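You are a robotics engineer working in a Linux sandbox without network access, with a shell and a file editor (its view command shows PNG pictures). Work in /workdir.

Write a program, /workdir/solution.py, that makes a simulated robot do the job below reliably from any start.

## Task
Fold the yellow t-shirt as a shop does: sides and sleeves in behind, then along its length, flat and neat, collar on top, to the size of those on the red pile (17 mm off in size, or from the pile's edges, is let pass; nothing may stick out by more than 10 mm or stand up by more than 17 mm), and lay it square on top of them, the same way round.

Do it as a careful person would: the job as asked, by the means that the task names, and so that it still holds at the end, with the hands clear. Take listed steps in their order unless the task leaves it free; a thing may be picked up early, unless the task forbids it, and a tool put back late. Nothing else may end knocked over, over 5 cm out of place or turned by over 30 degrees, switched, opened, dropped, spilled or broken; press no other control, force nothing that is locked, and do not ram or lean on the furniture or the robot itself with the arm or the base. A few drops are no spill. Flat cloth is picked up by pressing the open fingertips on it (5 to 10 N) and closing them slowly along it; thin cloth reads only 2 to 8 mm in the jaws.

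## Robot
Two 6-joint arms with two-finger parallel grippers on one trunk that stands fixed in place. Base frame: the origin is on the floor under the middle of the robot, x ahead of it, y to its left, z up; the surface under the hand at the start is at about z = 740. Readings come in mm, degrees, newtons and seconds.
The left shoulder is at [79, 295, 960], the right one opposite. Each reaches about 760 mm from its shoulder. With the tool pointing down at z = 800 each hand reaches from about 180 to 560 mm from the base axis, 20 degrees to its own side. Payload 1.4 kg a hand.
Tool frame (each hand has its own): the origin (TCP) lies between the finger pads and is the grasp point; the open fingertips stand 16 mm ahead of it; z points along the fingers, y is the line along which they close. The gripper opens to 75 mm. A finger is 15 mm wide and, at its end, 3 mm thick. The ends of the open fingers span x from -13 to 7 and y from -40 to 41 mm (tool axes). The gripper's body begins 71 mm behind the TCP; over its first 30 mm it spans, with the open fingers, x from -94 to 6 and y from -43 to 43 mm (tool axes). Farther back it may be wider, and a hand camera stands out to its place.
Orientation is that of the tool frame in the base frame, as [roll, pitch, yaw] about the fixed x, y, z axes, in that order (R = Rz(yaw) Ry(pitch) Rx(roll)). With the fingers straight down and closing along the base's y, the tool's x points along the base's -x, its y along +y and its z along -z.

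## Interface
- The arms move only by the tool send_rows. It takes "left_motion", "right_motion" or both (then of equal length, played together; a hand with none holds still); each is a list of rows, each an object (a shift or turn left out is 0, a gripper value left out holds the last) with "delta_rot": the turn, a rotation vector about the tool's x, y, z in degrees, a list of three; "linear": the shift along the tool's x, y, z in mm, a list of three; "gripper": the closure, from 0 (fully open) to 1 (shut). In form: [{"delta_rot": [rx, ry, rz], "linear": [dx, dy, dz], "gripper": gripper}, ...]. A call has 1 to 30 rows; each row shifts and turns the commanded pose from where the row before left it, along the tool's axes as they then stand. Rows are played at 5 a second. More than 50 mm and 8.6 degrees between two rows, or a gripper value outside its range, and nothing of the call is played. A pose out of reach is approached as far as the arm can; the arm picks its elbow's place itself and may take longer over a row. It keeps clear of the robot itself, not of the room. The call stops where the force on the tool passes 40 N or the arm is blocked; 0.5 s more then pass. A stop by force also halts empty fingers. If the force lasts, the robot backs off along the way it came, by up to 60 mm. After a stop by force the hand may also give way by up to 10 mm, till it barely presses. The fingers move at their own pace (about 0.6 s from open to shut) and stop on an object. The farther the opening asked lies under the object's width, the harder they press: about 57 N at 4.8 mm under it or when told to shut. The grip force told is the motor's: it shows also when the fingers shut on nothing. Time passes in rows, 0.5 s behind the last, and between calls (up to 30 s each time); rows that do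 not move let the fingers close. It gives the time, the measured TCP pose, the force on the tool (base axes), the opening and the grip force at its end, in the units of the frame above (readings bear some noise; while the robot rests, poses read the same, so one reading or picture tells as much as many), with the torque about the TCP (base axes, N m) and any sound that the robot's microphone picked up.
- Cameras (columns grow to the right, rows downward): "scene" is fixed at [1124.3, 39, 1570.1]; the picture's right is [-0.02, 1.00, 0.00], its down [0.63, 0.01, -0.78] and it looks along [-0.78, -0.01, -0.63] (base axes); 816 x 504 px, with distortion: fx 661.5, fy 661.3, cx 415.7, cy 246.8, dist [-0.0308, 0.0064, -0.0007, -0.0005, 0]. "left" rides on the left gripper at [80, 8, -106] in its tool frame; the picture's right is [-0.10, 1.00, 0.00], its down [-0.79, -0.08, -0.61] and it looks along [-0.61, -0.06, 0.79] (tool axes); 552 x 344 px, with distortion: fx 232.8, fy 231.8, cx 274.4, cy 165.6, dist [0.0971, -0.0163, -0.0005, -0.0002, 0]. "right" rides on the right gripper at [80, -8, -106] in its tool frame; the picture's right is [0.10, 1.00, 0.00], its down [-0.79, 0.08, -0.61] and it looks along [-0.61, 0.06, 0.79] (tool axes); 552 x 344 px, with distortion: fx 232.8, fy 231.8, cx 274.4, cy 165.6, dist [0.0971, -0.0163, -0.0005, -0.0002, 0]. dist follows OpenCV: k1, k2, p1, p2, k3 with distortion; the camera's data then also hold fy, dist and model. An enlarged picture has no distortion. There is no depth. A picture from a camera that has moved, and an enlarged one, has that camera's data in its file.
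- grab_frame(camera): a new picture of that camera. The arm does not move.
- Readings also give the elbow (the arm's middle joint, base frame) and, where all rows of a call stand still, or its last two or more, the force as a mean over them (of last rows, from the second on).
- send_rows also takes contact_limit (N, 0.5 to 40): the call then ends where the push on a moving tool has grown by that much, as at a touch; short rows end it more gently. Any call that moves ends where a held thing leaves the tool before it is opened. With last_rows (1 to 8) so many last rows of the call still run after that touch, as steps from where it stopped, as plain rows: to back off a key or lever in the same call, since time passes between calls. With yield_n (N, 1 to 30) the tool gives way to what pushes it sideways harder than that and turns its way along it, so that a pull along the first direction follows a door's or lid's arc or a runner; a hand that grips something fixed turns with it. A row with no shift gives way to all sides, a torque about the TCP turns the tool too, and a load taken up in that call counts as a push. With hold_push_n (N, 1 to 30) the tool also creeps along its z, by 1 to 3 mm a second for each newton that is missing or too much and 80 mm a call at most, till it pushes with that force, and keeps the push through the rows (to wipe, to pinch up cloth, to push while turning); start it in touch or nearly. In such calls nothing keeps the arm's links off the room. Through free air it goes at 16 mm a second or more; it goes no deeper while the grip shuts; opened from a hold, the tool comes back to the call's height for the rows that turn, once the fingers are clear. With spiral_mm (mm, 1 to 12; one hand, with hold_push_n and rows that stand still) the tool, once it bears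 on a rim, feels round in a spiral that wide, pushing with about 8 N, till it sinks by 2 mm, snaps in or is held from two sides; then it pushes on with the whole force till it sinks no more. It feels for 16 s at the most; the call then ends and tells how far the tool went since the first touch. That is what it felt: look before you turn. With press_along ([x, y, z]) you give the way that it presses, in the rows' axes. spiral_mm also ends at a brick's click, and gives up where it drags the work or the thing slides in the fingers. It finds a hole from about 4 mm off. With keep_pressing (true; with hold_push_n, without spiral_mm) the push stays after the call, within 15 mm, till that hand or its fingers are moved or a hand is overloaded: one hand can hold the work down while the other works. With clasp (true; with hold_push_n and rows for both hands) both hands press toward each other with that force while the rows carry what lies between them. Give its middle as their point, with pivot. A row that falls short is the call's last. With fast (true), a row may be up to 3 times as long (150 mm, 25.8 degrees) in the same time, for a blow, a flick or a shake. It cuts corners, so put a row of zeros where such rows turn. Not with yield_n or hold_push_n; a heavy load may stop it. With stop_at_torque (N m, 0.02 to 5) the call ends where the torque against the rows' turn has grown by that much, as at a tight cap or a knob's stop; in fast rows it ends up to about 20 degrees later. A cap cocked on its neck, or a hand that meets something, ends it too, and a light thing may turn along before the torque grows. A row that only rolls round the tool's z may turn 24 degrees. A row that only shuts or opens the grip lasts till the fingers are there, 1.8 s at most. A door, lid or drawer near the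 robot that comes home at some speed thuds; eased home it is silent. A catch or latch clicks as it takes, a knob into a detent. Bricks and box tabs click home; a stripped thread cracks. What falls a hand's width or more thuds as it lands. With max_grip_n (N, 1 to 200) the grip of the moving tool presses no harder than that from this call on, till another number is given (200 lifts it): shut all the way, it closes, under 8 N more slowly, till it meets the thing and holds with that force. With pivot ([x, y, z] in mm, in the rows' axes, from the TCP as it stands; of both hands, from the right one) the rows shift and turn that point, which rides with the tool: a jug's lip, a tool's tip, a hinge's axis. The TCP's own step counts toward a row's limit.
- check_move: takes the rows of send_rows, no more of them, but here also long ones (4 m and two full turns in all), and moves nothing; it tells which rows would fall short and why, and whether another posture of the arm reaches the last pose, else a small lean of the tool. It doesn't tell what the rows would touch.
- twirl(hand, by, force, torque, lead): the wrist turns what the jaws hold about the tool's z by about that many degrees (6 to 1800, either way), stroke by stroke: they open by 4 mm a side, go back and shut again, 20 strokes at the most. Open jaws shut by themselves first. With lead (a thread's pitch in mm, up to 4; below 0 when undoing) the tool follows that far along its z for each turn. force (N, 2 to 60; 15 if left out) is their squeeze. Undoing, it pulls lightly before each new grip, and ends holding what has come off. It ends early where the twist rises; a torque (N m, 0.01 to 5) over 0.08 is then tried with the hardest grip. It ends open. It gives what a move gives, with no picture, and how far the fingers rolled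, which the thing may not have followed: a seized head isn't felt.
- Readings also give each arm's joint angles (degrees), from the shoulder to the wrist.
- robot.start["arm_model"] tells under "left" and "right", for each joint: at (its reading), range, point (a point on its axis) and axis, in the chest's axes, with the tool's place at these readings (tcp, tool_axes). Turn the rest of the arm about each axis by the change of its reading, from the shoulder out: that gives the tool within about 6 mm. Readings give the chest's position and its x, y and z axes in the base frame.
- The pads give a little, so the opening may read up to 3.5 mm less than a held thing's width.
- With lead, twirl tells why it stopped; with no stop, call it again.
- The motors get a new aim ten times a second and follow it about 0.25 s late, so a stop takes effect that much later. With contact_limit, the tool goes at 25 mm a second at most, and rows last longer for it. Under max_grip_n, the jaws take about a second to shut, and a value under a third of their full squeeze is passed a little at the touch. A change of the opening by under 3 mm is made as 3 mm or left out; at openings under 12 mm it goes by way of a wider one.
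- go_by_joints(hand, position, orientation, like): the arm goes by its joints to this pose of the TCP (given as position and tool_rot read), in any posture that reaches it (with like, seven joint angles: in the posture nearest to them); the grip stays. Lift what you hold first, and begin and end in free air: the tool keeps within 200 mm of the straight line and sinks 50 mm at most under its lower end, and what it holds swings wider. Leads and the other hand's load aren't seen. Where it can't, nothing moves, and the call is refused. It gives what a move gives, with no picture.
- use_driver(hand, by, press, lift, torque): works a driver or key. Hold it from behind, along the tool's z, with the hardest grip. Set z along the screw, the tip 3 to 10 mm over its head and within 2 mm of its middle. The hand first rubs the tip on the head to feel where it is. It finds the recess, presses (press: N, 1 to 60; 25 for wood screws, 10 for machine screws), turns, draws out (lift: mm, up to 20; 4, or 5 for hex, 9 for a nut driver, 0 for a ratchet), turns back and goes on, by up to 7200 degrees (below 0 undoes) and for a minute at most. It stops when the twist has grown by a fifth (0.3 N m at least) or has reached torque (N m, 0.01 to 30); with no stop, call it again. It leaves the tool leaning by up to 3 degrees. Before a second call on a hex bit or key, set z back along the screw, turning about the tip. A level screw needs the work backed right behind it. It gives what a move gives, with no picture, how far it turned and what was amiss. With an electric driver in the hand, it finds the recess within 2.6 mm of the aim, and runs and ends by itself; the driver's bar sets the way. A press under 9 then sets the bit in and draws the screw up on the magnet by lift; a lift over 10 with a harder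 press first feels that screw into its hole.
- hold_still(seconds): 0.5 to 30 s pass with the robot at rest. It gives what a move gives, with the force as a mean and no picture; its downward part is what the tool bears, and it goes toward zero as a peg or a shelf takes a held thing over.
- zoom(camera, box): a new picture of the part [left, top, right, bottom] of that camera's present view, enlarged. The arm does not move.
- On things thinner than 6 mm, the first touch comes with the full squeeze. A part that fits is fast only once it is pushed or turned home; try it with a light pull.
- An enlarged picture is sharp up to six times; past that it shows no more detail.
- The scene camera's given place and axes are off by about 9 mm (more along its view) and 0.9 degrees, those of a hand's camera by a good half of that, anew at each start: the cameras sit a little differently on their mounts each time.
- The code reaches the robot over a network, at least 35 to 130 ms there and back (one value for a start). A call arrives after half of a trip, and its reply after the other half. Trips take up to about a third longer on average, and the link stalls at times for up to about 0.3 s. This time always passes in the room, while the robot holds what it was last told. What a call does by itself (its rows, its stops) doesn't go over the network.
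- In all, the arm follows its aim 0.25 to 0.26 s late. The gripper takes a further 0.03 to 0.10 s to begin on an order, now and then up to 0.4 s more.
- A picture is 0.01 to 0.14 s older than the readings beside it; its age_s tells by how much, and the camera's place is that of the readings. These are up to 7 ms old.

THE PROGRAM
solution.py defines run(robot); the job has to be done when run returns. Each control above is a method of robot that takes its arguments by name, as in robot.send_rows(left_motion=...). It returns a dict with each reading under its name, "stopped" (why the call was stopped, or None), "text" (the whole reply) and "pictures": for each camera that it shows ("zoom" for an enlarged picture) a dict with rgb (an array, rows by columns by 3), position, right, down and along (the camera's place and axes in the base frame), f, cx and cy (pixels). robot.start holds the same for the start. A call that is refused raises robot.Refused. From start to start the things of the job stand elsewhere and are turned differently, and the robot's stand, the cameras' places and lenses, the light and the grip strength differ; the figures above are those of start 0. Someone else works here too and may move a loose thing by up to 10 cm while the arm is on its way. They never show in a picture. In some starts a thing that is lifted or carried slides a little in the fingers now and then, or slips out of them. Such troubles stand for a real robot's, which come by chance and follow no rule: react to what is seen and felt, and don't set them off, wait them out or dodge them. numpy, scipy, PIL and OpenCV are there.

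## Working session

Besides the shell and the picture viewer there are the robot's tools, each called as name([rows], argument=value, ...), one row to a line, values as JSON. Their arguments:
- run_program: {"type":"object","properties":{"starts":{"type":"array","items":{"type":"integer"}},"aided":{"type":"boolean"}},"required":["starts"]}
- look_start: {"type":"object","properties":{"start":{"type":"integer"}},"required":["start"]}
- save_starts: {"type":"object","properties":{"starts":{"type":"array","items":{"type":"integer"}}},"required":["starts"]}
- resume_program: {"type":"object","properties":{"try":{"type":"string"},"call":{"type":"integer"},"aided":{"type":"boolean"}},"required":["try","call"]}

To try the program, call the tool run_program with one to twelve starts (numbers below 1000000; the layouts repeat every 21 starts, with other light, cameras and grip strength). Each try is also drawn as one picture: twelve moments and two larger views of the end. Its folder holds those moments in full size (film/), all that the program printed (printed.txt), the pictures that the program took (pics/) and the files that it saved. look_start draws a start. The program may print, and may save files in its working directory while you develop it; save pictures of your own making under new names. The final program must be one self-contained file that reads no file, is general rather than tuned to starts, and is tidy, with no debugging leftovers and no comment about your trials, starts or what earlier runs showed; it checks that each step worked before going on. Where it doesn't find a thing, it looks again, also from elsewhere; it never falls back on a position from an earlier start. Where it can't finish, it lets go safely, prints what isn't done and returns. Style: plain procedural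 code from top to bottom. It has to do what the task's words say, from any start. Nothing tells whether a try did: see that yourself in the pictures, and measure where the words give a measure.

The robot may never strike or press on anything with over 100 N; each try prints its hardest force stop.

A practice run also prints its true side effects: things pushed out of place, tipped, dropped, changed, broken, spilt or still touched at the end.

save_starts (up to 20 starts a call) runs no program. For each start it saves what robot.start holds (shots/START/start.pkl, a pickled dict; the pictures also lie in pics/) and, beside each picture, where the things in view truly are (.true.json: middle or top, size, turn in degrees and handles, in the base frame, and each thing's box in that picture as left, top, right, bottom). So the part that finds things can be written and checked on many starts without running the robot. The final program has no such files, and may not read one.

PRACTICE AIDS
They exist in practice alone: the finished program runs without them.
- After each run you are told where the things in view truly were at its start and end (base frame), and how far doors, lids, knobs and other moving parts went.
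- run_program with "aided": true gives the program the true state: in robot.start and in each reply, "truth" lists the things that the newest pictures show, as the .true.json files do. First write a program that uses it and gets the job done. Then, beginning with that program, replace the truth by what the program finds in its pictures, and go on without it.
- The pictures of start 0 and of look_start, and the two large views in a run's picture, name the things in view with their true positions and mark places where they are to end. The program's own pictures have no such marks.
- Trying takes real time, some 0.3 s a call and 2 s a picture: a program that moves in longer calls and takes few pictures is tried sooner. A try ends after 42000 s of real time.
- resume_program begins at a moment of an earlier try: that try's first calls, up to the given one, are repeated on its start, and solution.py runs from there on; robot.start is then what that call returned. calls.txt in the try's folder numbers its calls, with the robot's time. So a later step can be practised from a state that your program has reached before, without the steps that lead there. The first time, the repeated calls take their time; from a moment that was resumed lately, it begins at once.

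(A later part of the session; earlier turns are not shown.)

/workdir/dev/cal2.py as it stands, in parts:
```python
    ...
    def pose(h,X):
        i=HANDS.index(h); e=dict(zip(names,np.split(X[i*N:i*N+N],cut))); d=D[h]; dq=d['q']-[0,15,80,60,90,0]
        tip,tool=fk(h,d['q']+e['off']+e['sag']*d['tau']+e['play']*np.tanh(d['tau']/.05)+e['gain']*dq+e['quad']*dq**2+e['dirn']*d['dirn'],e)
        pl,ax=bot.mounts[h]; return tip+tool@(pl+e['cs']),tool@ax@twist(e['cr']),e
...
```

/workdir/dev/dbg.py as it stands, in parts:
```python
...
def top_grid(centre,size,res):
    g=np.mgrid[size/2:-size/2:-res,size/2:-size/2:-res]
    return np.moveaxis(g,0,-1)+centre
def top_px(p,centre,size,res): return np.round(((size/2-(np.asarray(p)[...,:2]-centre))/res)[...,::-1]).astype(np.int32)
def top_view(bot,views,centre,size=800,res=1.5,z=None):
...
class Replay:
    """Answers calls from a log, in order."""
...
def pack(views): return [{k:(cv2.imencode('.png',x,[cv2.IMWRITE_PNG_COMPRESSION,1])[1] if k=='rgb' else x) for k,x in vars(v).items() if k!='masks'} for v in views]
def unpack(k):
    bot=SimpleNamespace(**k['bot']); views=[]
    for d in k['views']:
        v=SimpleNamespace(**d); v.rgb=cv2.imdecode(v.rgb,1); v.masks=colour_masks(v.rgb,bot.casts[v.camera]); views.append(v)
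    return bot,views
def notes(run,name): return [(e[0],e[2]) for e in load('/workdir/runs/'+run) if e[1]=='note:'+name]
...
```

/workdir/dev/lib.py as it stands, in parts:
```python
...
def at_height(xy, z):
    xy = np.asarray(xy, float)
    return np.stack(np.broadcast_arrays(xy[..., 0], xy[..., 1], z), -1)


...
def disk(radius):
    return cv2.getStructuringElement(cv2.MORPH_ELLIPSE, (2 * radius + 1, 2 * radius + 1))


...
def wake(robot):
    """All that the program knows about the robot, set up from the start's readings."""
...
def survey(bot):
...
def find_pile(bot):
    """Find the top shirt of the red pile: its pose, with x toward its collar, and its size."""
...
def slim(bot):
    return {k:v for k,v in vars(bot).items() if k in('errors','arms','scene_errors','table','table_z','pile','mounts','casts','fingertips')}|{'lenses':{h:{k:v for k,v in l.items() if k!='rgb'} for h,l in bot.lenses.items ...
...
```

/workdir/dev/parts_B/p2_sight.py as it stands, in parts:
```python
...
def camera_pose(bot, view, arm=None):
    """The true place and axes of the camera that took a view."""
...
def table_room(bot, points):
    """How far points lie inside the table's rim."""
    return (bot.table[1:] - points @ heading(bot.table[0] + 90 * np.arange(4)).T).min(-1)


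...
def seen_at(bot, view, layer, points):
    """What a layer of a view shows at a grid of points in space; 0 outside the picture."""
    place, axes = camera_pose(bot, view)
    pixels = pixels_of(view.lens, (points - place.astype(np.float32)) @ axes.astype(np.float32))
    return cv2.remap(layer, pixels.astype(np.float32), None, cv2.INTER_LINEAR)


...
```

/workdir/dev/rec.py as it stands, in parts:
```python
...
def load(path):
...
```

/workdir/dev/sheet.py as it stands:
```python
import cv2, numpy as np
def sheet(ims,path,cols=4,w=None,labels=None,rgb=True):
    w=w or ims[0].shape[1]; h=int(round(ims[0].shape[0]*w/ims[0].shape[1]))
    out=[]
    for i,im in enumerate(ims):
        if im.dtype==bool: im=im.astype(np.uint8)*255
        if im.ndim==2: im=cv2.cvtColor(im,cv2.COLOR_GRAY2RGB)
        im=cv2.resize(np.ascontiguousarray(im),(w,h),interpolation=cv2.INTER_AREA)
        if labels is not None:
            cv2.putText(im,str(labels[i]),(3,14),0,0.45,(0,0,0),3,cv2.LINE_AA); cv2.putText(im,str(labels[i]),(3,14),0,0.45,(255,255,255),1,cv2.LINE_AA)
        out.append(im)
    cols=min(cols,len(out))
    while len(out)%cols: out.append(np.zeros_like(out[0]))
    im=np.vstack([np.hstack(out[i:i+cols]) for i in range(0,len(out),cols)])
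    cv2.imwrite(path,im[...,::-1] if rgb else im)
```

```bash
cd /workdir/dev; sed -n '/^def sight_quality/,$p' parts/p2_sight.py; sed -n '/^def grips_near/,$p' parts/p2z_shape.py; grep -h "^FACE" ../runs/030_*/printed.txt | awk '{print $3,$5,$6}' | sort -k1,1 -k2,2n | awk '{printf "%s%s ", substr($1,1,1),$2}'
```

```text
def sight_quality(bot, hand, postures, points):
    """How well a hand's camera sees each point from each posture: 0 for not at all, 1 for straight from above."""
    tip, tool = tip_pose(bot.arms[hand], postures)
    place = tip + tool @ bot.mounts[hand][0]
    sight = points - place[:, None]
    clear = np.pad(~ndimage.binary_dilation(gripper_mask(hand), iterations=5)[10:-10, 10:-10], 10)
    x, y = np.moveaxis(np.clip(pixels_of(bot.lenses[hand], sight @ (tool @ bot.mounts[hand][1])), 0, [551, 343]).astype(int), -1, 0)
    seen = clear[y, x]
    for z in PLATFORM[:, 2]:
        crossing = place[:, None, :2] + sight[..., :2] * (z - place[:, None, 2:]) / sight[..., 2:]
        seen &= ((crossing < PLATFORM[0, :2]) | (crossing > PLATFORM[1, :2])).any(-1)
    return seen * (0.3 + 0.7 * (sight[..., 2] / length(sight)) ** 2)


def look_at(bot, points, views, hands=HANDS):
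    """New views of places on the table, from the postures that add most to the given views.

    Gives none where these already show the places about as well as they can be seen.
    """
    points = at_height(points[np.linspace(0, len(points) - 1, 120).astype(int)], bot.table_z)
    quality = {hand: sight_quality(bot, hand, bot.lookouts[hand], points) for hand in hands}
    covered = {hand: np.zeros(len(points)) for hand in HANDS}
    for view in views:
        if view.camera in HANDS:
            seen = sight_quality(bot, view.camera, as_true(bot.arms[view.camera], view.q)[None], points)[0]
            covered[view.camera] = np.maximum(covered[view.camera], seen)
    best = np.max([quality[hand].max(0) for hand in hands], 0)
    if len(views) > 3 and (np.maximum(*covered.values()) < 0.78 * best).sum() < 2:
        return []
    goals = {}
    for hand in sorted(hands, key=lambda h: -quality[h].sum(1).max()):
        gain = (np.maximum(quality[hand] - np.maximum(*covered.values()), 0) ** 1.5
                + 0.1 * np.maximum(quality[hand] - covered[hand], 0) + 0.02 * quality[hand]).sum(1)
        goals[hand] = bot.lookouts[hand][gain.argmax()]
        covered[hand] = np.maximum(covered[hand], quality[hand][gain.argmax()])
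    travel(bot, goals, FULL_OPENING)
    if hands == HANDS:
        regain_aim(bot)
    new = [snap(bot, hand) for hand in hands]
    if len(bot.views) < 50 and hands == HANDS:
        bot.views += new
        calibrate(bot, (1,))
    for view in new:
        settle_view(bot, view)
    return new


def seen_at(bot, view, layer, points):
    """What a layer of a view shows at a grid of points in space; 0 outside the picture."""
    place, axes = camera_pose(bot, view)
    pixels = pixels_of(view.lens, (points - place.astype(np.float32)) @ axes.astype(np.float32))
    return cv2.remap(layer, pixels.astype(np.float32), None, cv2.INTER_LINEAR)


def colour_map(bot, views, colour, z):
    """The largest patch at height z that some view shows in a colour (1 yellow, 2 red) and none shows as bare.

    The far scene camera counts only where the hands' cameras show nothing.
    """
    points = at_height(map_points(np.moveaxis(np.indices(MAP_SHAPE), 0, -1)), z).astype(np.float32)
    near, far = np.zeros((2,) + MAP_SHAPE + (3,), bool)
    for view in views:
        shown = near if view.camera in HANDS else far
        shown |= seen_at(bot, view, view.masks, points) > [230, 127, 127]
    shown = np.where(cv2.morphologyEx(near.any(-1).astype(np.uint8), cv2.MORPH_CLOSE, disk(12))[..., None], near, far)
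    bare = shown[..., 0] | (shown[..., 2] if colour == 1 and z > bot.pile.top else False)
    patch = shown[..., colour] & ~bare & (table_room(bot, points[..., :2]) > (12 if colour == 2 else -8))
    patch = cv2.morphologyEx(patch.astype(np.uint8), cv2.MORPH_CLOSE, disk(1))
    labels, count = ndimage.label(cv2.morphologyEx(patch, cv2.MORPH_OPEN, disk(1)))
    largest = 1 + np.argmax(np.bincount(labels.ravel(), minlength=2)[1:])
    return ndimage.binary_fill_holes(labels == largest)


def outline_of(patch):
    """The rim of a patch as points 4 mm apart, counter-clockwise."""
    contour = max(cv2.findContours(patch.astype(np.uint8), cv2.RETR_EXTERNAL, cv2.CHAIN_APPROX_NONE)[0], key=len)
    ring = map_points(ndimage.gaussian_filter1d(contour[:, 0, ::-1].astype(float), 1.3, axis=0, mode="wrap"))
    along = np.r_[0, np.cumsum(length(np.diff(ring, axis=0)))]
    return np.stack([np.interp(np.arange(0, along[-1], 4.0), along, x) for x in ring.T], 1)


def shape_of(patch):
    """A patch with its outline, its cells and a map of the distance from it (below 0 inside)."""
    inside, outside = (cv2.distanceTransform(x.astype(np.uint8), cv2.DIST_L2, 5) for x in (patch, ~patch))
    return SimpleNamespace(patch=patch, outline=outline_of(patch), points=map_points(np.argwhere(patch)),
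                           distance=CELL * np.where(patch, 0.5 - inside, outside - 0.5))


def find_patch(bot, colour, z, near, name):
    """Look for a coloured thing round the points `near`, or all over the table; look again till it is seen whole."""
    everywhere = np.mgrid[100:800:35, -750:750:35].reshape(2, -1).T.astype(float)
    everywhere = everywhere[table_room(bot, everywhere) > 0]
    views, shape = [], None
    for _ in range(6):
        new = look_at(bot, everywhere if near is None else near, views)
        if not new:
            break
        views += new if views else [snap(bot, "scene")] + new
        patch = colour_map(bot, views, colour, z)
        shape = shape_of(patch) if patch.sum() * CELL ** 2 > 8000 else None
        near = None if shape is None else map_points(np.argwhere(np.abs(shape.distance - 10) < 15))
    if shape is None:
        raise GiveUp(f"the {name} was not found")
    shape.views = views
    return shape
def grips_near(shirt, pose, points, inset):
    """The points nearest to the given ones that lie so far inside the cloth, all in the frame of a pose."""
    inside = from_table(pose, shirt.points[map_value(shirt.distance, shirt.points) < -inset])
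    return inside[cKDTree(inside).query(points)[1]]


def measure_folded(shape, angle):
    """A folded shirt with its collar toward about this bearing: the pose of its middle, and its length and width."""
    pose = np.r_[shape.points.mean(0), angle]
    for _ in range(4):
        x, y = from_table(pose, shape.outline).T
        facing = wrap(outward(shape.outline, 4) - pose[2])
        along = (x > x.min() + 25) & (x < x.max() - 45)
        left, right = along & (np.abs(facing - 90) < 40), along & (np.abs(facing + 90) < 40)
        bottom = (np.abs(facing) > 140) & (x < x.min() + 45)
        if min(left.sum(), right.sum(), bottom.sum()) < 5:
            raise Spoilt("the folded shirt has no clear edges")
        slopes = [np.polyfit(x[side], y[side], 1)[0] for side in (left, right)]
        low, high = np.array([np.median(x[bottom]), np.median(y[right])]), np.array([x.max(), np.median(y[left])])
        pose = moved(pose, *(low + high) / 2, np.degrees(np.arctan(np.mean(slopes))))
    return pose, high - low


def whole_thickness(bot, seen, colour, level):
    """The shape of a folded shirt that lies on a level, with all that its views show at any height of it."""
    shape = shape_of(np.any([seen.patch] + [colour_map(bot, seen.views, colour, level + z) for z in (1, 23)], 0))
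    shape.views = [view for view in seen.views if view.camera in HANDS]
    return shape


def seams_ahead(bot, pile, pose):
    """How much of dark seams, as at a neckline, the top of the pile shows in the front half of a pose."""
    grid = at_height(to_table(pose, np.moveaxis(np.mgrid[5:80, -65:66], 0, -1)), bot.table_z + PILE_HEIGHT).astype(np.float32)
    seams = [0.0]
    for view in pile.views:
        red = cv2.erode(seen_at(bot, view, view.masks, grid)[..., 2], disk(12)) > 127
        level = cv2.GaussianBlur(np.log(seen_at(bot, view, view.rgb, grid).sum(-1, dtype=np.float32) + 4), (0, 0), 2)
        seams += list(cv2.morphologyEx(level, cv2.MORPH_BLACKHAT, disk(10))[red])
    return np.mean(np.square(seams))


def find_pile(bot):
    """Find the top shirt of the red pile: its pose, with x toward its collar, and its size."""
    near = bot.pile and to_table(bot.pile.pose, corners_of(bot.pile.size + 40))
    pile = whole_thickness(bot, find_patch(bot, 2, bot.table_z + 33, near, "red pile"), 2, bot.table_z + PILE_HEIGHT / 2)
    centre, size, angle = cv2.minAreaRect(pile.outline.astype(np.float32))
    angle = max(angle + 90 * (size[1] > size[0]) + np.array([0, 180]), key=lambda angle: seams_ahead(bot, pile, np.r_[centre, angle]))
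    pose, size = measure_folded(pile, wrap(angle))
    bot.pile = SimpleNamespace(pose=pose, size=size, top=bot.table_z + PILE_HEIGHT)
    dev_pile(bot)  #DEV


def find_shirt(bot, near=None, height=3):
    shirt = find_patch(bot, 1, bot.table_z + height, near, "yellow shirt")
    dev_look(bot, shirt, height)  #DEV
    return shirt


def close_up(bot, grid):
    """The brightness of a grid of points in space, from an enlarged picture by the hand that sees them best."""
    samples = grid[::14, ::15].reshape(-1, 3)
    postures = {hand: np.vstack([joints_now(bot, hand), bot.lookouts[hand]]) for hand in HANDS}
    quality = {hand: sight_quality(bot, hand, postures[hand], samples).min(1) + 0.15 * (np.arange(len(postures[hand])) == 0)
               for hand in HANDS}
    hand = max(HANDS, key=lambda hand: quality[hand].max())
    if quality[hand].argmax() > 0:
        travel(bot, {hand: postures[hand][quality[hand].argmax()]})
        regain_aim(bot)
    view = snap(bot, hand)
    settle_view(bot, view)
    place, axes = camera_pose(bot, view)
    pixels = pixels_of(view.lens, (samples - place) @ axes)
    box = np.clip(np.r_[pixels.min(0) - 4, pixels.max(0) + 4], [0, 0, 20, 20], [531, 323, 551, 343])
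    picture = bot.robot.zoom(camera=hand, box=box.astype(int).tolist())["pictures"]["zoom"]
    pixels = pixels_of({key: picture[key] for key in ("f", "cx", "cy")}, (grid - place) @ axes @ view.told[1].T @ told_pose(picture)[1])
    light = cv2.GaussianBlur(picture["rgb"][..., :2].mean(-1, dtype=np.float32), (0, 0), 0.8)
    return cv2.remap(light, pixels.astype(np.float32), None, cv2.INTER_LINEAR, borderMode=cv2.BORDER_REPLICATE)


def shows_front(bot, shirt, pose, level, aside=15, faintest=0.042):
    """Whether the front of the shirt is on top: its deep neckline shows as two dark arcs well inside the outline, at most so far aside."""
    grid = to_table(pose, np.moveaxis(np.mgrid[25:-116:-1, -90:91], 0, -1))
    picture = close_up(bot, at_height(grid, level))
    light = np.log(cv2.GaussianBlur(picture, (0, 0), 0.8) + 4)
    seams = np.minimum(cv2.morphologyEx(light, cv2.MORPH_BLACKHAT, disk(4)), 0.15) * (map_value(shirt.distance, grid) < -19)
    depth, bend, middle, y = np.meshgrid(np.arange(45, 90.0), np.arange(0.008, 0.02, 0.002), np.arange(-aside, aside + 1, 3), np.arange(-30, 31, 2))
    arcs = [ndimage.map_coordinates(seams, [25 + depth - inner - tighter * bend * y ** 2, 90 + middle + y], order=1).mean(-1)
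            for inner, tighter in ((0, 1), (13, 1.25))]
    dev_face(bot, pose, picture, np.minimum(*arcs).max())  #DEV
    return np.minimum(*arcs).max() > faintest
d0.014 d0.015 d0.015 d0.016 d0.016 d0.016 d0.016 d0.016 d0.017 d0.017 d0.017 d0.017 d0.017 d0.017 d0.017 d0.017 d0.017 d0.017 d0.018 d0.018 d0.018 d0.018 d0.018 d0.018 d0.018 d0.019 d0.019 d0.019 d0.019 d0.019 d0.019 d0.019 d0.019 d0.019 d0.019 d0.019 d0.020 d0.020 d0.020 d0.020 d0.020 d0.020 d0.021 d0.021 d0.021 d0.021 d0.021 d0.022 d0.022 d0.022 d0.022 d0.022 d0.023 d0.023 d0.024 d0.025 d0.026 d0.026 d0.027 d0.028 d0.029 d0.031 d0.039 d0.039 d0.046 d0.051 u0.032 u0.034 u0.034 u0.036 u0.037 u0.037 u0.038 u0.040 u0.046 u0.053 u0.057 u0.058 u0.059 u0.061 u0.062 u0.063 u0.063 u0.064 u0.067 u0.067 u0.068 u0.072 u0.075 u0.078 u0.079 u0.079 u0.080 u0.081 u0.081 u0.085 u0.088 u0.089 
```

```bash
cd /workdir/dev; cat > t_face3.py <<'E'
from dbg import *
import glob,os,re
out=[]
for p in sorted(glob.glob('/workdir/runs/030_*')+glob.glob('/workdir/runs/029_*')):
    r=os.path.basename(p); sc=[float(x) for x in re.findall(r'FACE truly \w+ score ([\d.]+)',open(p+'/printed.txt').read())]
    N=notes(r,'collar')
    for (n,k),s in zip(N,sc): out.append(dict(k,run=r,n=n,score=s))
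pickle.dump(out,open('collars2.pkl','wb')); print(len(out))
sel=[k for k in out if 0.027<k['score']<0.056]; sel.sort(key=lambda k:k['score'])
ims=[]
for k in sel:
    p=k['picture'].astype('f4'); m=np.median(p); ims.append(cv2.cvtColor(np.clip(128+(p/m-1)*400,0,255).astype('u1'),cv2.COLOR_GRAY2RGB))
sheet(ims,'/workdir/view/a.png',9,labels=[f"{k['run'][2]}.{k['run'][9:]} {'U' if k['face'] else 'D'} {k['score']*1000:.0f} {k['after'][:4]}" for k in sel])
E
timeout 550 ./py t_face3.py
```

```text
211
```

View /workdir/view/a.png

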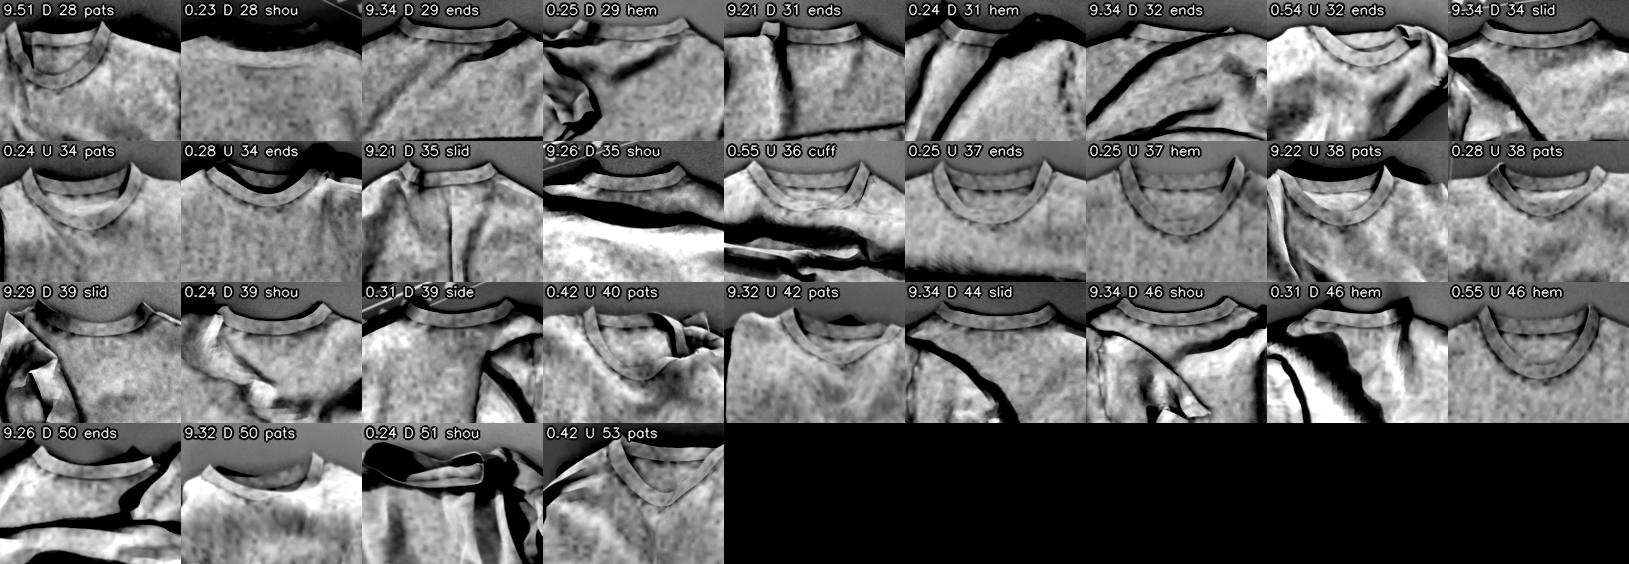

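```bash
cd /workdir/dev; cat > t_face4.py <<'E'
from dbg import *
K=pickle.load(open('collars2.pkl','rb'))
K=[k for k in K if k['after'] not in('pats','nudge','tow') and k['face'] is not None]
def score(k,blur=0.8,rad=4,cap=0.15,q=None,norm=0,aside=15,half=30,lo=45):
    light=np.log(cv2.GaussianBlur(k['picture'].astype('f4'),(0,0),blur)+4)
    seams=np.minimum(cv2.morphologyEx(light,cv2.MORPH_BLACKHAT,disk(rad)),cap); noise=np.median(seams[60:,50:130]); seams[:25+22]=0
    depth,bend,middle,y=np.meshgrid(np.arange(lo,90.0),np.arange(0.008,0.02,0.002),np.arange(-aside,aside+1,3),np.arange(-half,half+1,2))
    A=[ndimage.map_coordinates(seams,[25+depth-inner-t*bend*y**2,90+middle+y],order=1) for inner,t in((0,1),(13,1.25))]
    A=[a.mean(-1) if q is None else np.percentile(a,q,axis=-1) for a in A]
    return np.minimum(*A).max()/(noise+0.004)**norm
F=np.array([k['face'] for k in K]); print(len(K),F.sum())
for kw in [{},dict(q=50),dict(q=35),dict(q=25),dict(q=35,norm=.5),dict(q=35,norm=1),dict(cap=.06),dict(cap=.05,blur=1.2),dict(q=35,blur=1.3),dict(q=25,blur=1.3),dict(q=25,blur=1.3,half=24),dict(q=35,rad=3),dict(q=35,rad=6)]:
    s=np.array([score(k,**kw) for k in K]); m=np.median(s[~F])
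    print(kw,'m %.4f'%m,'down top',np.sort(s[~F])[-7:]/m,'up low',np.sort(s[F])[:8]/m,flush=True)
E
timeout 550 ./py t_face4.py
```

```text
190 51
{} m 0.0217 down top [1.8 2.  2.1 2.1 2.1 2.3 3.1] up low [1.5 1.7 1.7 2.  2.  2.1 2.6 2.7]
{'q': 50} m 0.0175 down top [1.4 1.4 1.5 1.7 1.7 1.8 3.4] up low [1.  1.3 1.5 2.1 2.4 2.6 2.8 3.1]
{'q': 35} m 0.0096 down top [1.4 1.4 1.5 1.6 1.6 1.8 3.1] up low [0.8 1.3 1.7 2.1 2.2 2.3 2.8 2.8]
{'q': 25} m 0.0053 down top [1.6 1.7 1.7 1.8 1.9 1.9 3. ] up low [0.5 1.3 2.  2.5 3.1 3.2 3.3 3.6]
{'q': 35, 'norm': 0.5} m 0.0918 down top [1.5 1.5 1.5 1.6 1.6 2.3 3.6] up low [1.  1.3 1.6 2.  2.3 2.7 2.9 2.9]
{'q': 35, 'norm': 1} m 0.8529 down top [1.8 1.9 2.  2.2 2.4 2.9 4.3] up low [1.2 1.2 1.6 1.9 2.6 2.6 2.8 2.9]
{'cap': 0.06} m 0.0204 down top [1.3 1.3 1.3 1.3 1.4 1.4 1.9] up low [1.1 1.4 1.4 1.6 1.6 1.7 1.8 1.8]
{'cap': 0.05, 'blur': 1.2} m 0.0167 down top [1.3 1.4 1.4 1.4 1.4 1.4 2. ] up low [1.2 1.4 1.4 1.6 1.7 1.7 1.8 1.9]
{'q': 35, 'blur': 1.3} m 0.0061 down top [1.5 1.5 1.6 1.7 2.  2.1 4.8] up low [0.8 1.6 2.4 2.8 2.9 3.  3.9 5. ]
{'q': 25, 'blur': 1.3} m 0.0028 down top [2.1 2.1 2.1 2.2 2.2 2.3 6.2] up low [0.3 1.9 3.1 3.4 4.8 5.  5.2 6.4]
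{'q': 25, 'blur': 1.3, 'half': 24} m 0.0040 down top [1.9 1.9 1.9 2.  2.2 2.4 7.3] up low [0.2 1.2 2.3 3.4 3.5 3.6 3.9 4. ]
{'q': 35, 'rad': 3} m 0.0045 down top [1.6 1.6 1.6 1.6 1.7 2.3 3.9] up low [0.8 1.1 1.8 2.3 2.4 2.6 2.7 2.7]
{'q': 35, 'rad': 6} m 0.0185 down top [1.4 1.4 1.6 1.7 1.8 1.9 2.8] up low [1.  1.4 1.4 1.9 2.2 2.3 2.4 2.5]
```

```bash
cd /workdir/dev; sed -n 56,69p dbg.py; grep -n "def looks" -A16 dbg.py rec.py | head -40; grep -n "^def lookouts" -A22 parts/p2_sight.py; grep -n "^def survey" -A26 parts/p2_sight.py
```

```text
def looks(run):
    """(name,bot,views,note) for each kept look; pictures are matched by camera place."""
    L=load('/workdir/runs/'+run); pics={}; out=[]
    for n,name,k,d in L:
        for c,p in d.get('pictures',{}).items(): pics[c,tuple(np.array(p['position'],float))]=p
        if name=='note:look':
            bot=SimpleNamespace(**k['bot']); views=[]
            for x in k['views']:
                v=SimpleNamespace(**x); v.rgb=dec(pics.get((v.camera,tuple(v.told[0]))))['rgb']; v.masks=colour_masks(v.rgb,bot.casts[v.camera]); views.append(v)
            out.append((k['what'],bot,views,dict(k,n=n)))
    return out
def resumed(robot,run,what):
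    """The bot as it was kept in an earlier run, with a known aim."""
    k=[e[2] for e in load('/workdir/runs/'+run) if e[1]=='note:look' and (e[2]['what']==what or e[0]==what)][-1]
dbg.py:56:def looks(run):
dbg.py-57-    """(name,bot,views,note) for each kept look; pictures are matched by camera place."""
dbg.py-58-    L=load('/workdir/runs/'+run); pics={}; out=[]
dbg.py-59-    for n,name,k,d in L:
dbg.py-60-        for c,p in d.get('pictures',{}).items(): pics[c,tuple(np.array(p['position'],float))]=p
dbg.py-61-        if name=='note:look':
dbg.py-62-            bot=SimpleNamespace(**k['bot']); views=[]
dbg.py-63-            for x in k['views']:
dbg.py-64-                v=SimpleNamespace(**x); v.rgb=dec(pics.get((v.camera,tuple(v.told[0]))))['rgb']; v.masks=colour_masks(v.rgb,bot.casts[v.camera]); views.append(v)
dbg.py-65-            out.append((k['what'],bot,views,dict(k,n=n)))
dbg.py-66-    return out
dbg.py-67-def resumed(robot,run,what):
dbg.py-68-    """The bot as it was kept in an earlier run, with a known aim."""
dbg.py-69-    k=[e[2] for e in load('/workdir/runs/'+run) if e[1]=='note:look' and (e[2]['what']==what or e[0]==what)][-1]
dbg.py-70-    bot=SimpleNamespace(**k['bot'],robot=robot,reply=robot.start,views=[None]*50,aim_lost=set(HANDS),lookouts={h:lookouts(h) for h in HANDS})
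dbg.py-71-    if 'left_position' not in bot.reply: bot.reply=robot.hold_still(seconds=0.5)
dbg.py-72-    robot.start=dict(robot.start,pictures=robot.grab_frame(camera='scene')['pictures'])
277:def lookouts(hand):
278-    """Postures from which a hand can look, high above the table and on its own side of the robot."""
279-    q = np.random.default_rng(0).uniform([-75, -30, 30, 30, 35, -110], [45, 60, 130, 82, 145, 110], (12000, 6))
280-    balls = arm_balls(AS_TOLD[hand], q)
281-    tip, tool = tip_pose(AS_TOLD[hand], q)
282-    return q[(room_around(balls, 930) > 10) & (tip[:, 2] > 930) & ((SIDE[hand] * balls[..., 1] - BALL_RADII).min(1) > 20)
283-             & (SIDE[hand] * tip[:, 1] > 60) & (balls[:, 5:, 0].min(1) > 90) & (tool[:, 2, 2] < -0.6)][:2500]
284-
285-
286-def sight_quality(bot, hand, postures, points):
287-    """How well a hand's camera sees each point from each posture: 0 for not at all, 1 for straight from above."""
288-    tip, tool = tip_pose(bot.arms[hand], postures)
289-    place = tip + tool @ bot.mounts[hand][0]
290-    sight = points - place[:, None]
291-    clear = np.pad(~ndimage.binary_dilation(gripper_mask(hand), iterations=5)[10:-10, 10:-10], 10)
292-    x, y = np.moveaxis(np.clip(pixels_of(bot.lenses[hand], sight @ (tool @ bot.mounts[hand][1])), 0, [551, 343]).astype(int), -1, 0)
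293-    seen = clear[y, x]
294-    for z in PLATFORM[:, 2]:
295-        crossing = place[:, None, :2] + sight[..., :2] * (z - place[:, None, 2:]) / sight[..., 2:]
296-        seen &= ((crossing < PLATFORM[0, :2]) | (crossing > PLATFORM[1, :2])).any(-1)
297-    return seen * (0.3 + 0.7 * (sight[..., 2] / length(sight)) ** 2)
298-
299-
253:def survey(bot):
254-    for posture in SURVEY:
255-        travel(bot, {hand: posture for hand in HANDS}, FULL_OPENING)
256-        bot.views += [snap(bot, hand) for hand in HANDS]
257-    bot.fingertips = {hand: fingertip_pixels(bot, hand) for hand in HANDS}
258-    guess_table(bot)
259-    calibrate(bot, (20, 12, 7, 4, 2, 1.2, 1))
260-
261-
262-# ---------------------------------------------------------------- the table seen from above
263-
264-CELL = 2.0
265-MAP_ORIGIN = np.array([-200.0, -900.0])
266-MAP_SHAPE = (600, 900)
267-
268-
269-def map_points(cells):
270-    return MAP_ORIGIN + CELL * np.asarray(cells, float)
271-
272-
273-def map_value(layer, points):
274-    return ndimage.map_coordinates(layer, np.moveaxis((points - MAP_ORIGIN) / CELL, -1, 0), order=1, output=float, mode="nearest")
275-
276-
277-def lookouts(hand):
278-    """Postures from which a hand can look, high above the table and on its own side of the robot."""
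279-    q = np.random.default_rng(0).uniform([-75, -30, 30, 30, 35, -110], [45, 60, 130, 82, 145, 110], (12000, 6))
```

```bash
cd /workdir/dev; cat >> t_face4.py <<'E'
E
cat > t_face5.py <<'E'
exec(open('t_face4.py').read().split("F=np.array")[0].replace("not in('pats'","in('pats'"))
for k in K: print(k['run'],k['n'],k['face'],'%.3f %.4f %.4f'%(k['score'],score(k,q=35,blur=1.3,aside=45),score(k,q=35,blur=1.3,aside=45,half=22,lo=40)))
E
./py t_face5.py; cat > t_pile5.py <<'E'
from dbg import *
import lib
run=sys.argv[1]; R=Replay(run); bot=wake(R); survey(bot)
keep=[]; WT=lib.whole_thickness
def wt(bot,seen,c,l): s=WT(bot,seen,c,l); keep.append((seen,s)); return s
lib.whole_thickness=wt; find_pile(bot); seen,s=keep[0]
pickle.dump((slim(bot),pack(seen.views)),open(f'/tmp/pile_{run}.pkl','wb'))
c=bot.pile.pose[:2]; im=top_view(bot,s.views,c,500,1.2,z=775).copy(); cv2.polylines(im,[top_px(s.outline,c,500,1.2)],True,(0,0,255),1)
ims=[im]+[v.rgb for v in seen.views]; sheet([cv2.resize(i,(480,int(480*i.shape[0]/i.shape[1]))) if j else i for j,i in enumerate(ims)],'/workdir/view/a.png',4,labels=['top']+[v.camera for v in seen.views])
E
./py t_pile5.py 030_start55
```

```text
029_start21 290 True 0.023 0.0110 0.0137
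029_start22 352 True 0.038 0.0160 0.0126
029_start29 410 True 0.076 0.0538 0.0431
029_start32 281 False 0.050 0.0124 0.0162
029_start32 507 True 0.042 0.0117 0.0131
029_start39 457 True 0.068 0.0447 0.0461
029_start51 440 False 0.028 0.0348 0.0432
030_start23 293 True 0.062 0.0300 0.0299
030_start24 379 True 0.034 0.0127 0.0091
030_start25 439 False 0.024 0.0050 0.0079
030_start25 748 True 0.063 0.0352 0.0273
030_start27 335 True 0.088 0.0407 0.0448
030_start28 274 True 0.059 0.0328 0.0402
030_start28 592 True 0.038 0.0061 0.0078
030_start31 272 True 0.067 0.0239 0.0153
030_start31 750 True 0.061 0.0311 0.0295
030_start42 303 True 0.053 0.0140 0.0148
030_start42 619 True 0.040 0.0188 0.0179
030_start43 283 True 0.072 0.0277 0.0403
030_start47 259 True 0.064 0.0364 0.0386
030_start54 673 True 0.079 0.0422 0.0422
PILE [ 128.6 -500.9  -85. ] [276.  146.7] [([116.0, -514.0, 771.0], -146.0), ([114.0, -513.0, 750.0], -149.0)]
```

View /workdir/view/a.png

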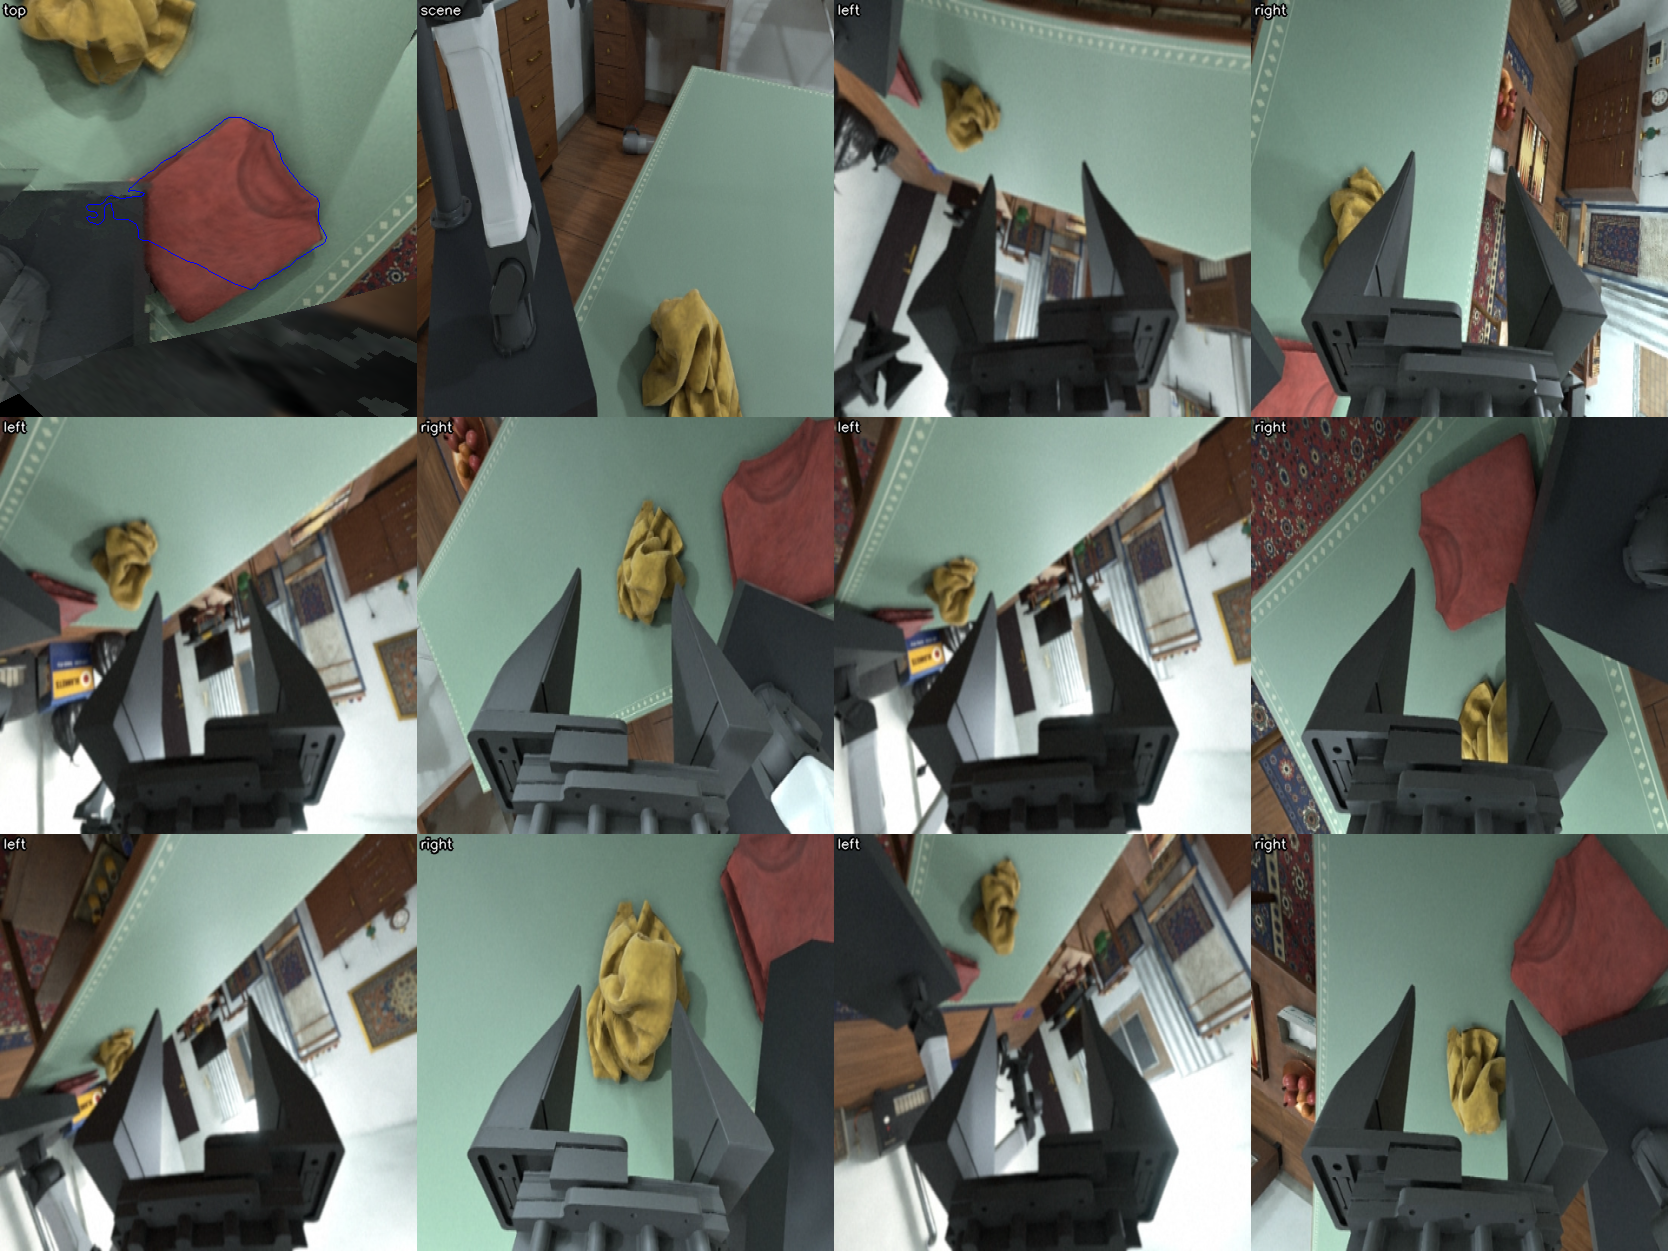

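```bash
cd /workdir/dev; cat > t_pile6.py <<'E'
from dbg import *
b,v=pickle.load(open(f'/tmp/pile_{sys.argv[1]}.pkl','rb')); bot,views=unpack(dict(bot=b,views=v)); c=np.array([116.,-514])
P=at_height(top_grid(c,500,2.),bot.table_z+33).astype('f4'); ims=[]; lab=[]
print(bot.table)
for v in views:
    m=seen_at(bot,v,v.masks,P); im=(seen_at(bot,v,v.rgb,P)*.5).astype('u1'); im[m[...,0]>230]+=np.array([0,100,0],'u1'); im[m[...,2]>127]+=np.array([120,0,0],'u1'); im[table_room(bot,P[...,:2])<12]//=2
    ims.append(im); lab.append(f'{v.camera} {np.round(camera_pose(bot,v)[0])}')
sheet(ims,'/workdir/view/a.png',6,labels=lab)
E
./py t_pile6.py 030_start55; sed -n '/^def colour_masks/,/^def rays/p;/^def guess_table/,/^def rim_misfit/p;/^def table_room/,/^def survey/p' parts/p2_sight.py
```

```text
[  45.3 1263.3 -258.2  468.2 1042.1]
def colour_masks(rgb, cast):
    """Three layers: where a picture shows the table, the yellow shirt and the red shirts."""
    over_red, over_blue, light = tints(rgb)
    over_red, over_blue = over_red - cast[0], over_blue - cast[1]
    table = (over_red + over_blue > 0.16) & (over_red > -0.01) & (over_blue > 0.02) & (over_blue < 0.33) & (light > 45)
    yellow = (over_blue >= 0.33) & (over_red > -0.08 - 0.3 * over_blue) & (over_red < 0.1)
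    red = (over_red < -0.25) & (over_blue < 0.12)
    return np.dstack([table, yellow, red]).astype(np.uint8) * 255


def rays(lens, pixels):
def guess_table(bot):
    """The table as its turn and the distances of its four edges from the origin."""
    middles, outward = (np.concatenate(x) for x in zip(*(rim_on_table(bot, view) for view in bot.views)))
    middles, outward = middles[length(middles) < 1600], outward[length(middles) < 1600]
    if len(middles) < 40:
        raise GiveUp("the table's edges were not found")
    angle = max(range(-45, 45), key=lambda a: np.exp(-(wrap(outward - a, 90) / 5) ** 2).sum())
    reaches = []
    for side in angle + 90 * np.arange(4):
        along = np.abs(wrap(outward - side)) < 15
        reaches.append(np.median(middles[along] @ heading(side)) if along.sum() > 5 else 3000.0)
    bot.table = np.array([angle] + reaches)


def rim_misfit(place, axes, rim, sides, table, table_z):
def table_room(bot, points):
    """How far points lie inside the table's rim."""
    return (bot.table[1:] - points @ heading(bot.table[0] + 90 * np.arange(4)).T).min(-1)


def wake(robot):
    """All that the program knows about the robot, set up from the start's readings."""
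    start = robot.start
    bot = SimpleNamespace(robot=robot, reply=start, aim={hand: read_joints(start, hand) for hand in HANDS}, aim_lost=set(),
                          table=None, table_z=TABLE_HEIGHT, pile=None, mounts={}, lenses={}, fingertips={},
                          casts={camera: colour_cast(picture["rgb"]) for camera, picture in start["pictures"].items()})
    set_errors(bot, np.r_[ARM_ERRORS, ARM_ERRORS, np.zeros(6)])
    for hand in HANDS:
        tip, tool = tip_pose(AS_TOLD[hand], bot.aim[hand])
        place, axes = told_pose(start["pictures"][hand])
        bot.mounts[hand] = tool.T @ (place - tip), tool.T @ axes
        bot.lenses[hand] = start["pictures"][hand]
    bot.views = [whole_view(bot, camera, picture) for camera, picture in start["pictures"].items()]
    bot.lookouts = {hand: lookouts(hand) for hand in HANDS}
    return bot


def survey(bot):
```

View /workdir/view/a.png

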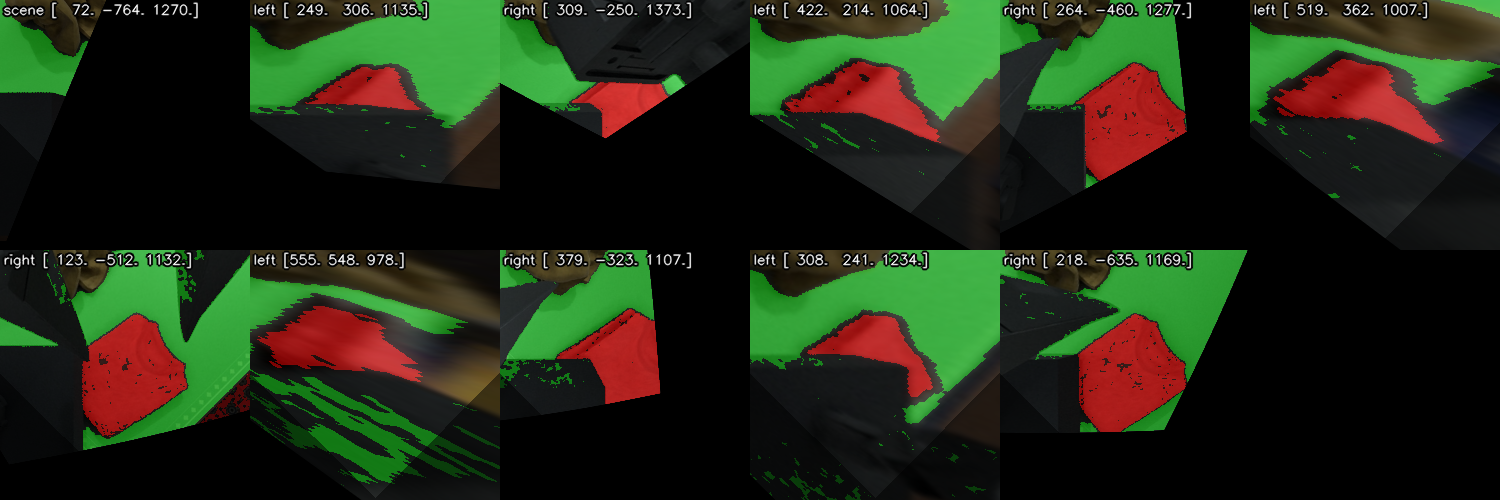

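```bash
cd /workdir/dev; awk '/LOOK #407/,/LOOK #437/' ../runs/030_start31/printed.txt | cut -c1-230 | grep -v "^  #.*real=[0-9]/" | head -24; echo; awk '/LOOK #156/,/LOOK #169/' ../runs/030_start25/printed.txt | cut -c1-230 | grep -E "MOVE|got|lost|send_rows t.*real=[0-9][0-9]" ; grep -h -B3 -A2 -i "stop.*force\|force.*stop\|overload" ../runs/030_start54/printed.txt ../runs/030_start42/printed.txt | cut -c1-250 | head -24; grep -h "^   missed" ../runs/030_*/printed.txt | cut -c1-120
```

```text
LOOK #407 after slide t=124min area 108936 views 5 {'centre': [435.0, -29.0, 746.0], 'top_z': 771.0} 
flat? [ 249.6 -126.7 -159.1] gaps body 5 yoke 5
edge 1 at collar 97 hem 91 rough 3.3
try at [ 249.6 -126.7 -159.1] strain 4.4 rough 2.1
MOVE side strain 4.4 cost 0.0  right [286.  114.  740.3]->[355.6 -66.7 762.3] jaws [131.1 128.8] lean [0. 0.] left [588.  152.  743.6]->[610.8  92.8 762.3] jaws [91.1 95.7] lean [28. 30.] 
   missed right [ 21.1 -10.9 117.9] w26.2 left [  0.8  -0.1 131.1] w25.8 
time_s: 620.6
left_position: [584.0, 147.9, 897.9]
left_tool_rot: [-174.3, 31.1, -171.7]
left_force: [1.0, -1.1, 0.1]
left_ft_torque: [-0.05, -0.01, -0.01]
left_gripper_width: 25.8
left_grip_force: 0.0
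left_joint angles: [16.8, 44.9, 0.0, 63.7, 40.6, 97.4, 21.4]
left_elbow: [257.1, 241.1, 1147.0]
right_position: [306.4, 110.2, 882.0]
right_tool_rot: [178.9, 3.3, -139.3]
right_force: [-0.9, 0.3, -1
LOOK #422 after side missed t=125min area 108980 views 5 {'centre': [435.0, -29.0, 746.0], 'top_z': 771.0} 
flat? [ 249.3 -126.1 -159.1] gaps body 4 yoke 5
edge 1 at collar 97 hem 91 rough 3.3
try at [ 249.3 -126.1 -159.1] strain 3.9 rough 2.1
MOVE side strain 3.9 cost 0.0  right [288.  112.  740.3]->[355.8 -63.8 762.3] jaws [121.1 117.8] lean [0. 0.] left [586.  148.  742.7]->[606.6  94.6 762.3] jaws [101.1  95.7] lean [20. 30.] 
   missed right [ 28.7  -8.1 128. ] w30.6 left [-20.2  16.4 150.5] w30.9 

MOVE side strain 1.1 cost 0.0  left [594.  264.  743.5]->[396.5 256.3 762.3] jaws [22.2 22.5] lean [28.  0.] right [548.  -52.  744.3]->[450.9 -55.8 762.3] jaws [-177.8  179.7] lean [35. 15.] 
  #158 send_rows t=238.5 real=53/2989 L [586.5, 270.5, 755.8] F[-0.9, -0.6, 8.4] w2.5 R [544.8, -73.9, 756.7] F[1.7, -0.8, 8.2] w1.4 
   got left [-6.2  1.6 -1.2] w2.5 right [ -3.9 -10.3  -4.9] w1.4 
  #159 send_rows t=241.0 real=54/3043 L [402.7, 258.4, 779.6] F[-0.2, -0.2, 0.8] w2.2 R [453.2, -73.0, 778.3] F[3.4, 3.4, -1.5] w0.0 
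   lost left [5.1 2.5 2.1] w2.2 right [  6.  -11.    2.7] w0.0 
  #161 send_rows t=242.1 real=24/3073 L [402.6, 258.6, 779.7] F[0.3, -0.5, 0.2] w2.2 R [452.5, -72.5, 777.8] F[1.4, 0.9, 0.4] w0.0 
  #162 send_rows t=243.9 real=38/3111 L [402.7, 257.9, 916.6] F[-0.5, 0.9, -2.3] w32.4 R [452.9, -75.2, 915.4] F[-1.4, -0.5, -2.3] w32.0 
  #167 send_rows t=250.5 real=13/3134 L [458.0, 100.5, 1075.9] F[-7.8, 0.0, -2.8] w74.9 R [460.4, -96.6, 1080.5] F[-2.1, 0.2, -0.8] w74.9 
LOOK #169 after side lost t=52min area 88456 views 5 {'centre': [396.0, 145.0, 747.0], 'top_z': 773.0} 
hem, one side? 0.75 [489.6 410.9  82.1]
MOVE hem strain 1.0 cost 4.9 [680.   60.  337.4] right [578.  -20.  743.3]->[624.3 -73.9 755.1] jaws [159.  138.7] lean [28. 30.] left [574.  234.  742.5]->[735.7 193.9 755.1] jaws [ 9.  -9.8] lean [20. 45.] 
  #90 send_rows t=115.1 real=15/1833 L [573.5, 235.7, 882.6] F[-6.2, 1.0, -1.7] w35.8 R [569.5, -31.2, 891.7] F[-10.7, -5.6, -2.2] w36.0 
  #91 send_rows t=116.8 real=27/1860 L [573.8, 234.7, 762.9] F[1.8, 0.1, 0.1] w35.8 R [576.1, -16.7, 774.6] F[0.5, -0.2, 0.5] w36.0 stopped in row 6 (right hand): the force on the tool passed its limit at 40 N (the readings are from after the stop); 
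   missed right [ 1.2 -2.1  0.3] w36.0 left [-0.3  0.3  2.5] w35.8 stopped in row 6 (right hand): the force on the tool passed its limit at 40 N (the readings are from after the stop); the commanded pose is now the measured one
time_s: 116.8
left_position: [573.8, 234.7, 762.9]
--
  #290 send_rows t=441.0 real=30/5419 L [201.8, 499.8, 1083.9] F[0.0, 1.3, 0.0] w40.0 R [598.6, -274.0, 917.0] F[-9.5, -0.7, -2.3] w39.8 
  #291 send_rows t=443.3 real=7/5426 L [201.7, 499.8, 1083.8] F[0.1, 0.9, 0.2] w40.0 R [580.5, -80.3, 922.5] F[-26.4, -14.3, -12.5] w39.8 
PAT [33.5 68.1] strain 0.4
  #292 send_rows t=444.1 real=3/5428 L [202.1, 499.5, 1083.8] F[-0.3, 0.0, 0.6] w40.0 R [580.4, -81.6, 913.3] F[7.8, 4.4, 1.6] w39.8 stopped in row 2 (right hand): the force on the tool passed its limit at 40 N (the readings are from after the stop);
  #293 go_by_joints t=444.9 real=2/5431 L [202.0, 499.6, 1083.8] F[0.1, 0.2, -0.1] w40.0 R [579.4, -80.7, 912.7] F[7.6, 3.6, 2.4] w39.8 
  #294 send_rows t=446.1 real=4/5434 L [202.0, 499.6, 1083.8] F[-0.4, -0.5, -0.5] w40.0 R [557.9, -90.1, 998.1] F[-3.0, -2.3, -2.0] w39.8 
   missed right [-0.1 -4.1 -1.9] w2.5 left [ 5.1  2.5 -1. ] w0.0 
   missed right [-1.8 -5.6  2.4] w0.0 
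   missed right [-4.5  2.5 -0.8] w4.3 left [3.4 0.5 0.6] w0.7 
   missed right [ 3.4 -4.7 -0.1] w0.0 left [4.5 1.7 0. ] w0.0 
   missed right [-0.6 -2.6  2.1] w4.0 
   missed right [ 6.  -2.  -0.5] w0.0 left [4.8 0.4 2.5] w0.0 
   missed right [ 6.5 -2.3 -1. ] w2.8 left [ 5.9 -0.8  2.4] w0.5 
   missed right [ 21.1 -10.9 117.9] w26.2 left [  0.8  -0.1 131.1] w25.8 
   missed right [ 28.7  -8.1 128. ] w30.6 left [-20.2  16.4 150.5] w30.9 
   missed right [ 16.9  -8.  137.5] w35.7 left [-26.6  11.  144.1] w36.0 
   missed right [ 19.4 -14.6 134.5] w40.5 left [-11.3   2.1 162.2] w41.1 
   missed right [ 40.6 -32.7 158.5] w45.6 left [-66.6  46.5 145.4] w45.6 
   missed right [ 34.6 -68.5 175.2] w51.0 left [-46.3 -12.  128.5] w51.0 
   missed right [ 30.6 -54.3 163.9] w56.1 left [-35.1   2.9 146.8] w56.4 
   missed right [ 8.1 -4.5  3.3] w0.0 
   missed right [2.2 5.7 0. ] w0.0 
   missed right [-0.  -5.9  2.4] w0.0 
   missed right [ 1.2 -2.1  0.3] w36.0 left [-0.3  0.3  2.5] w35.8 stopped in row 6 (right hand): the force on the tool 
```

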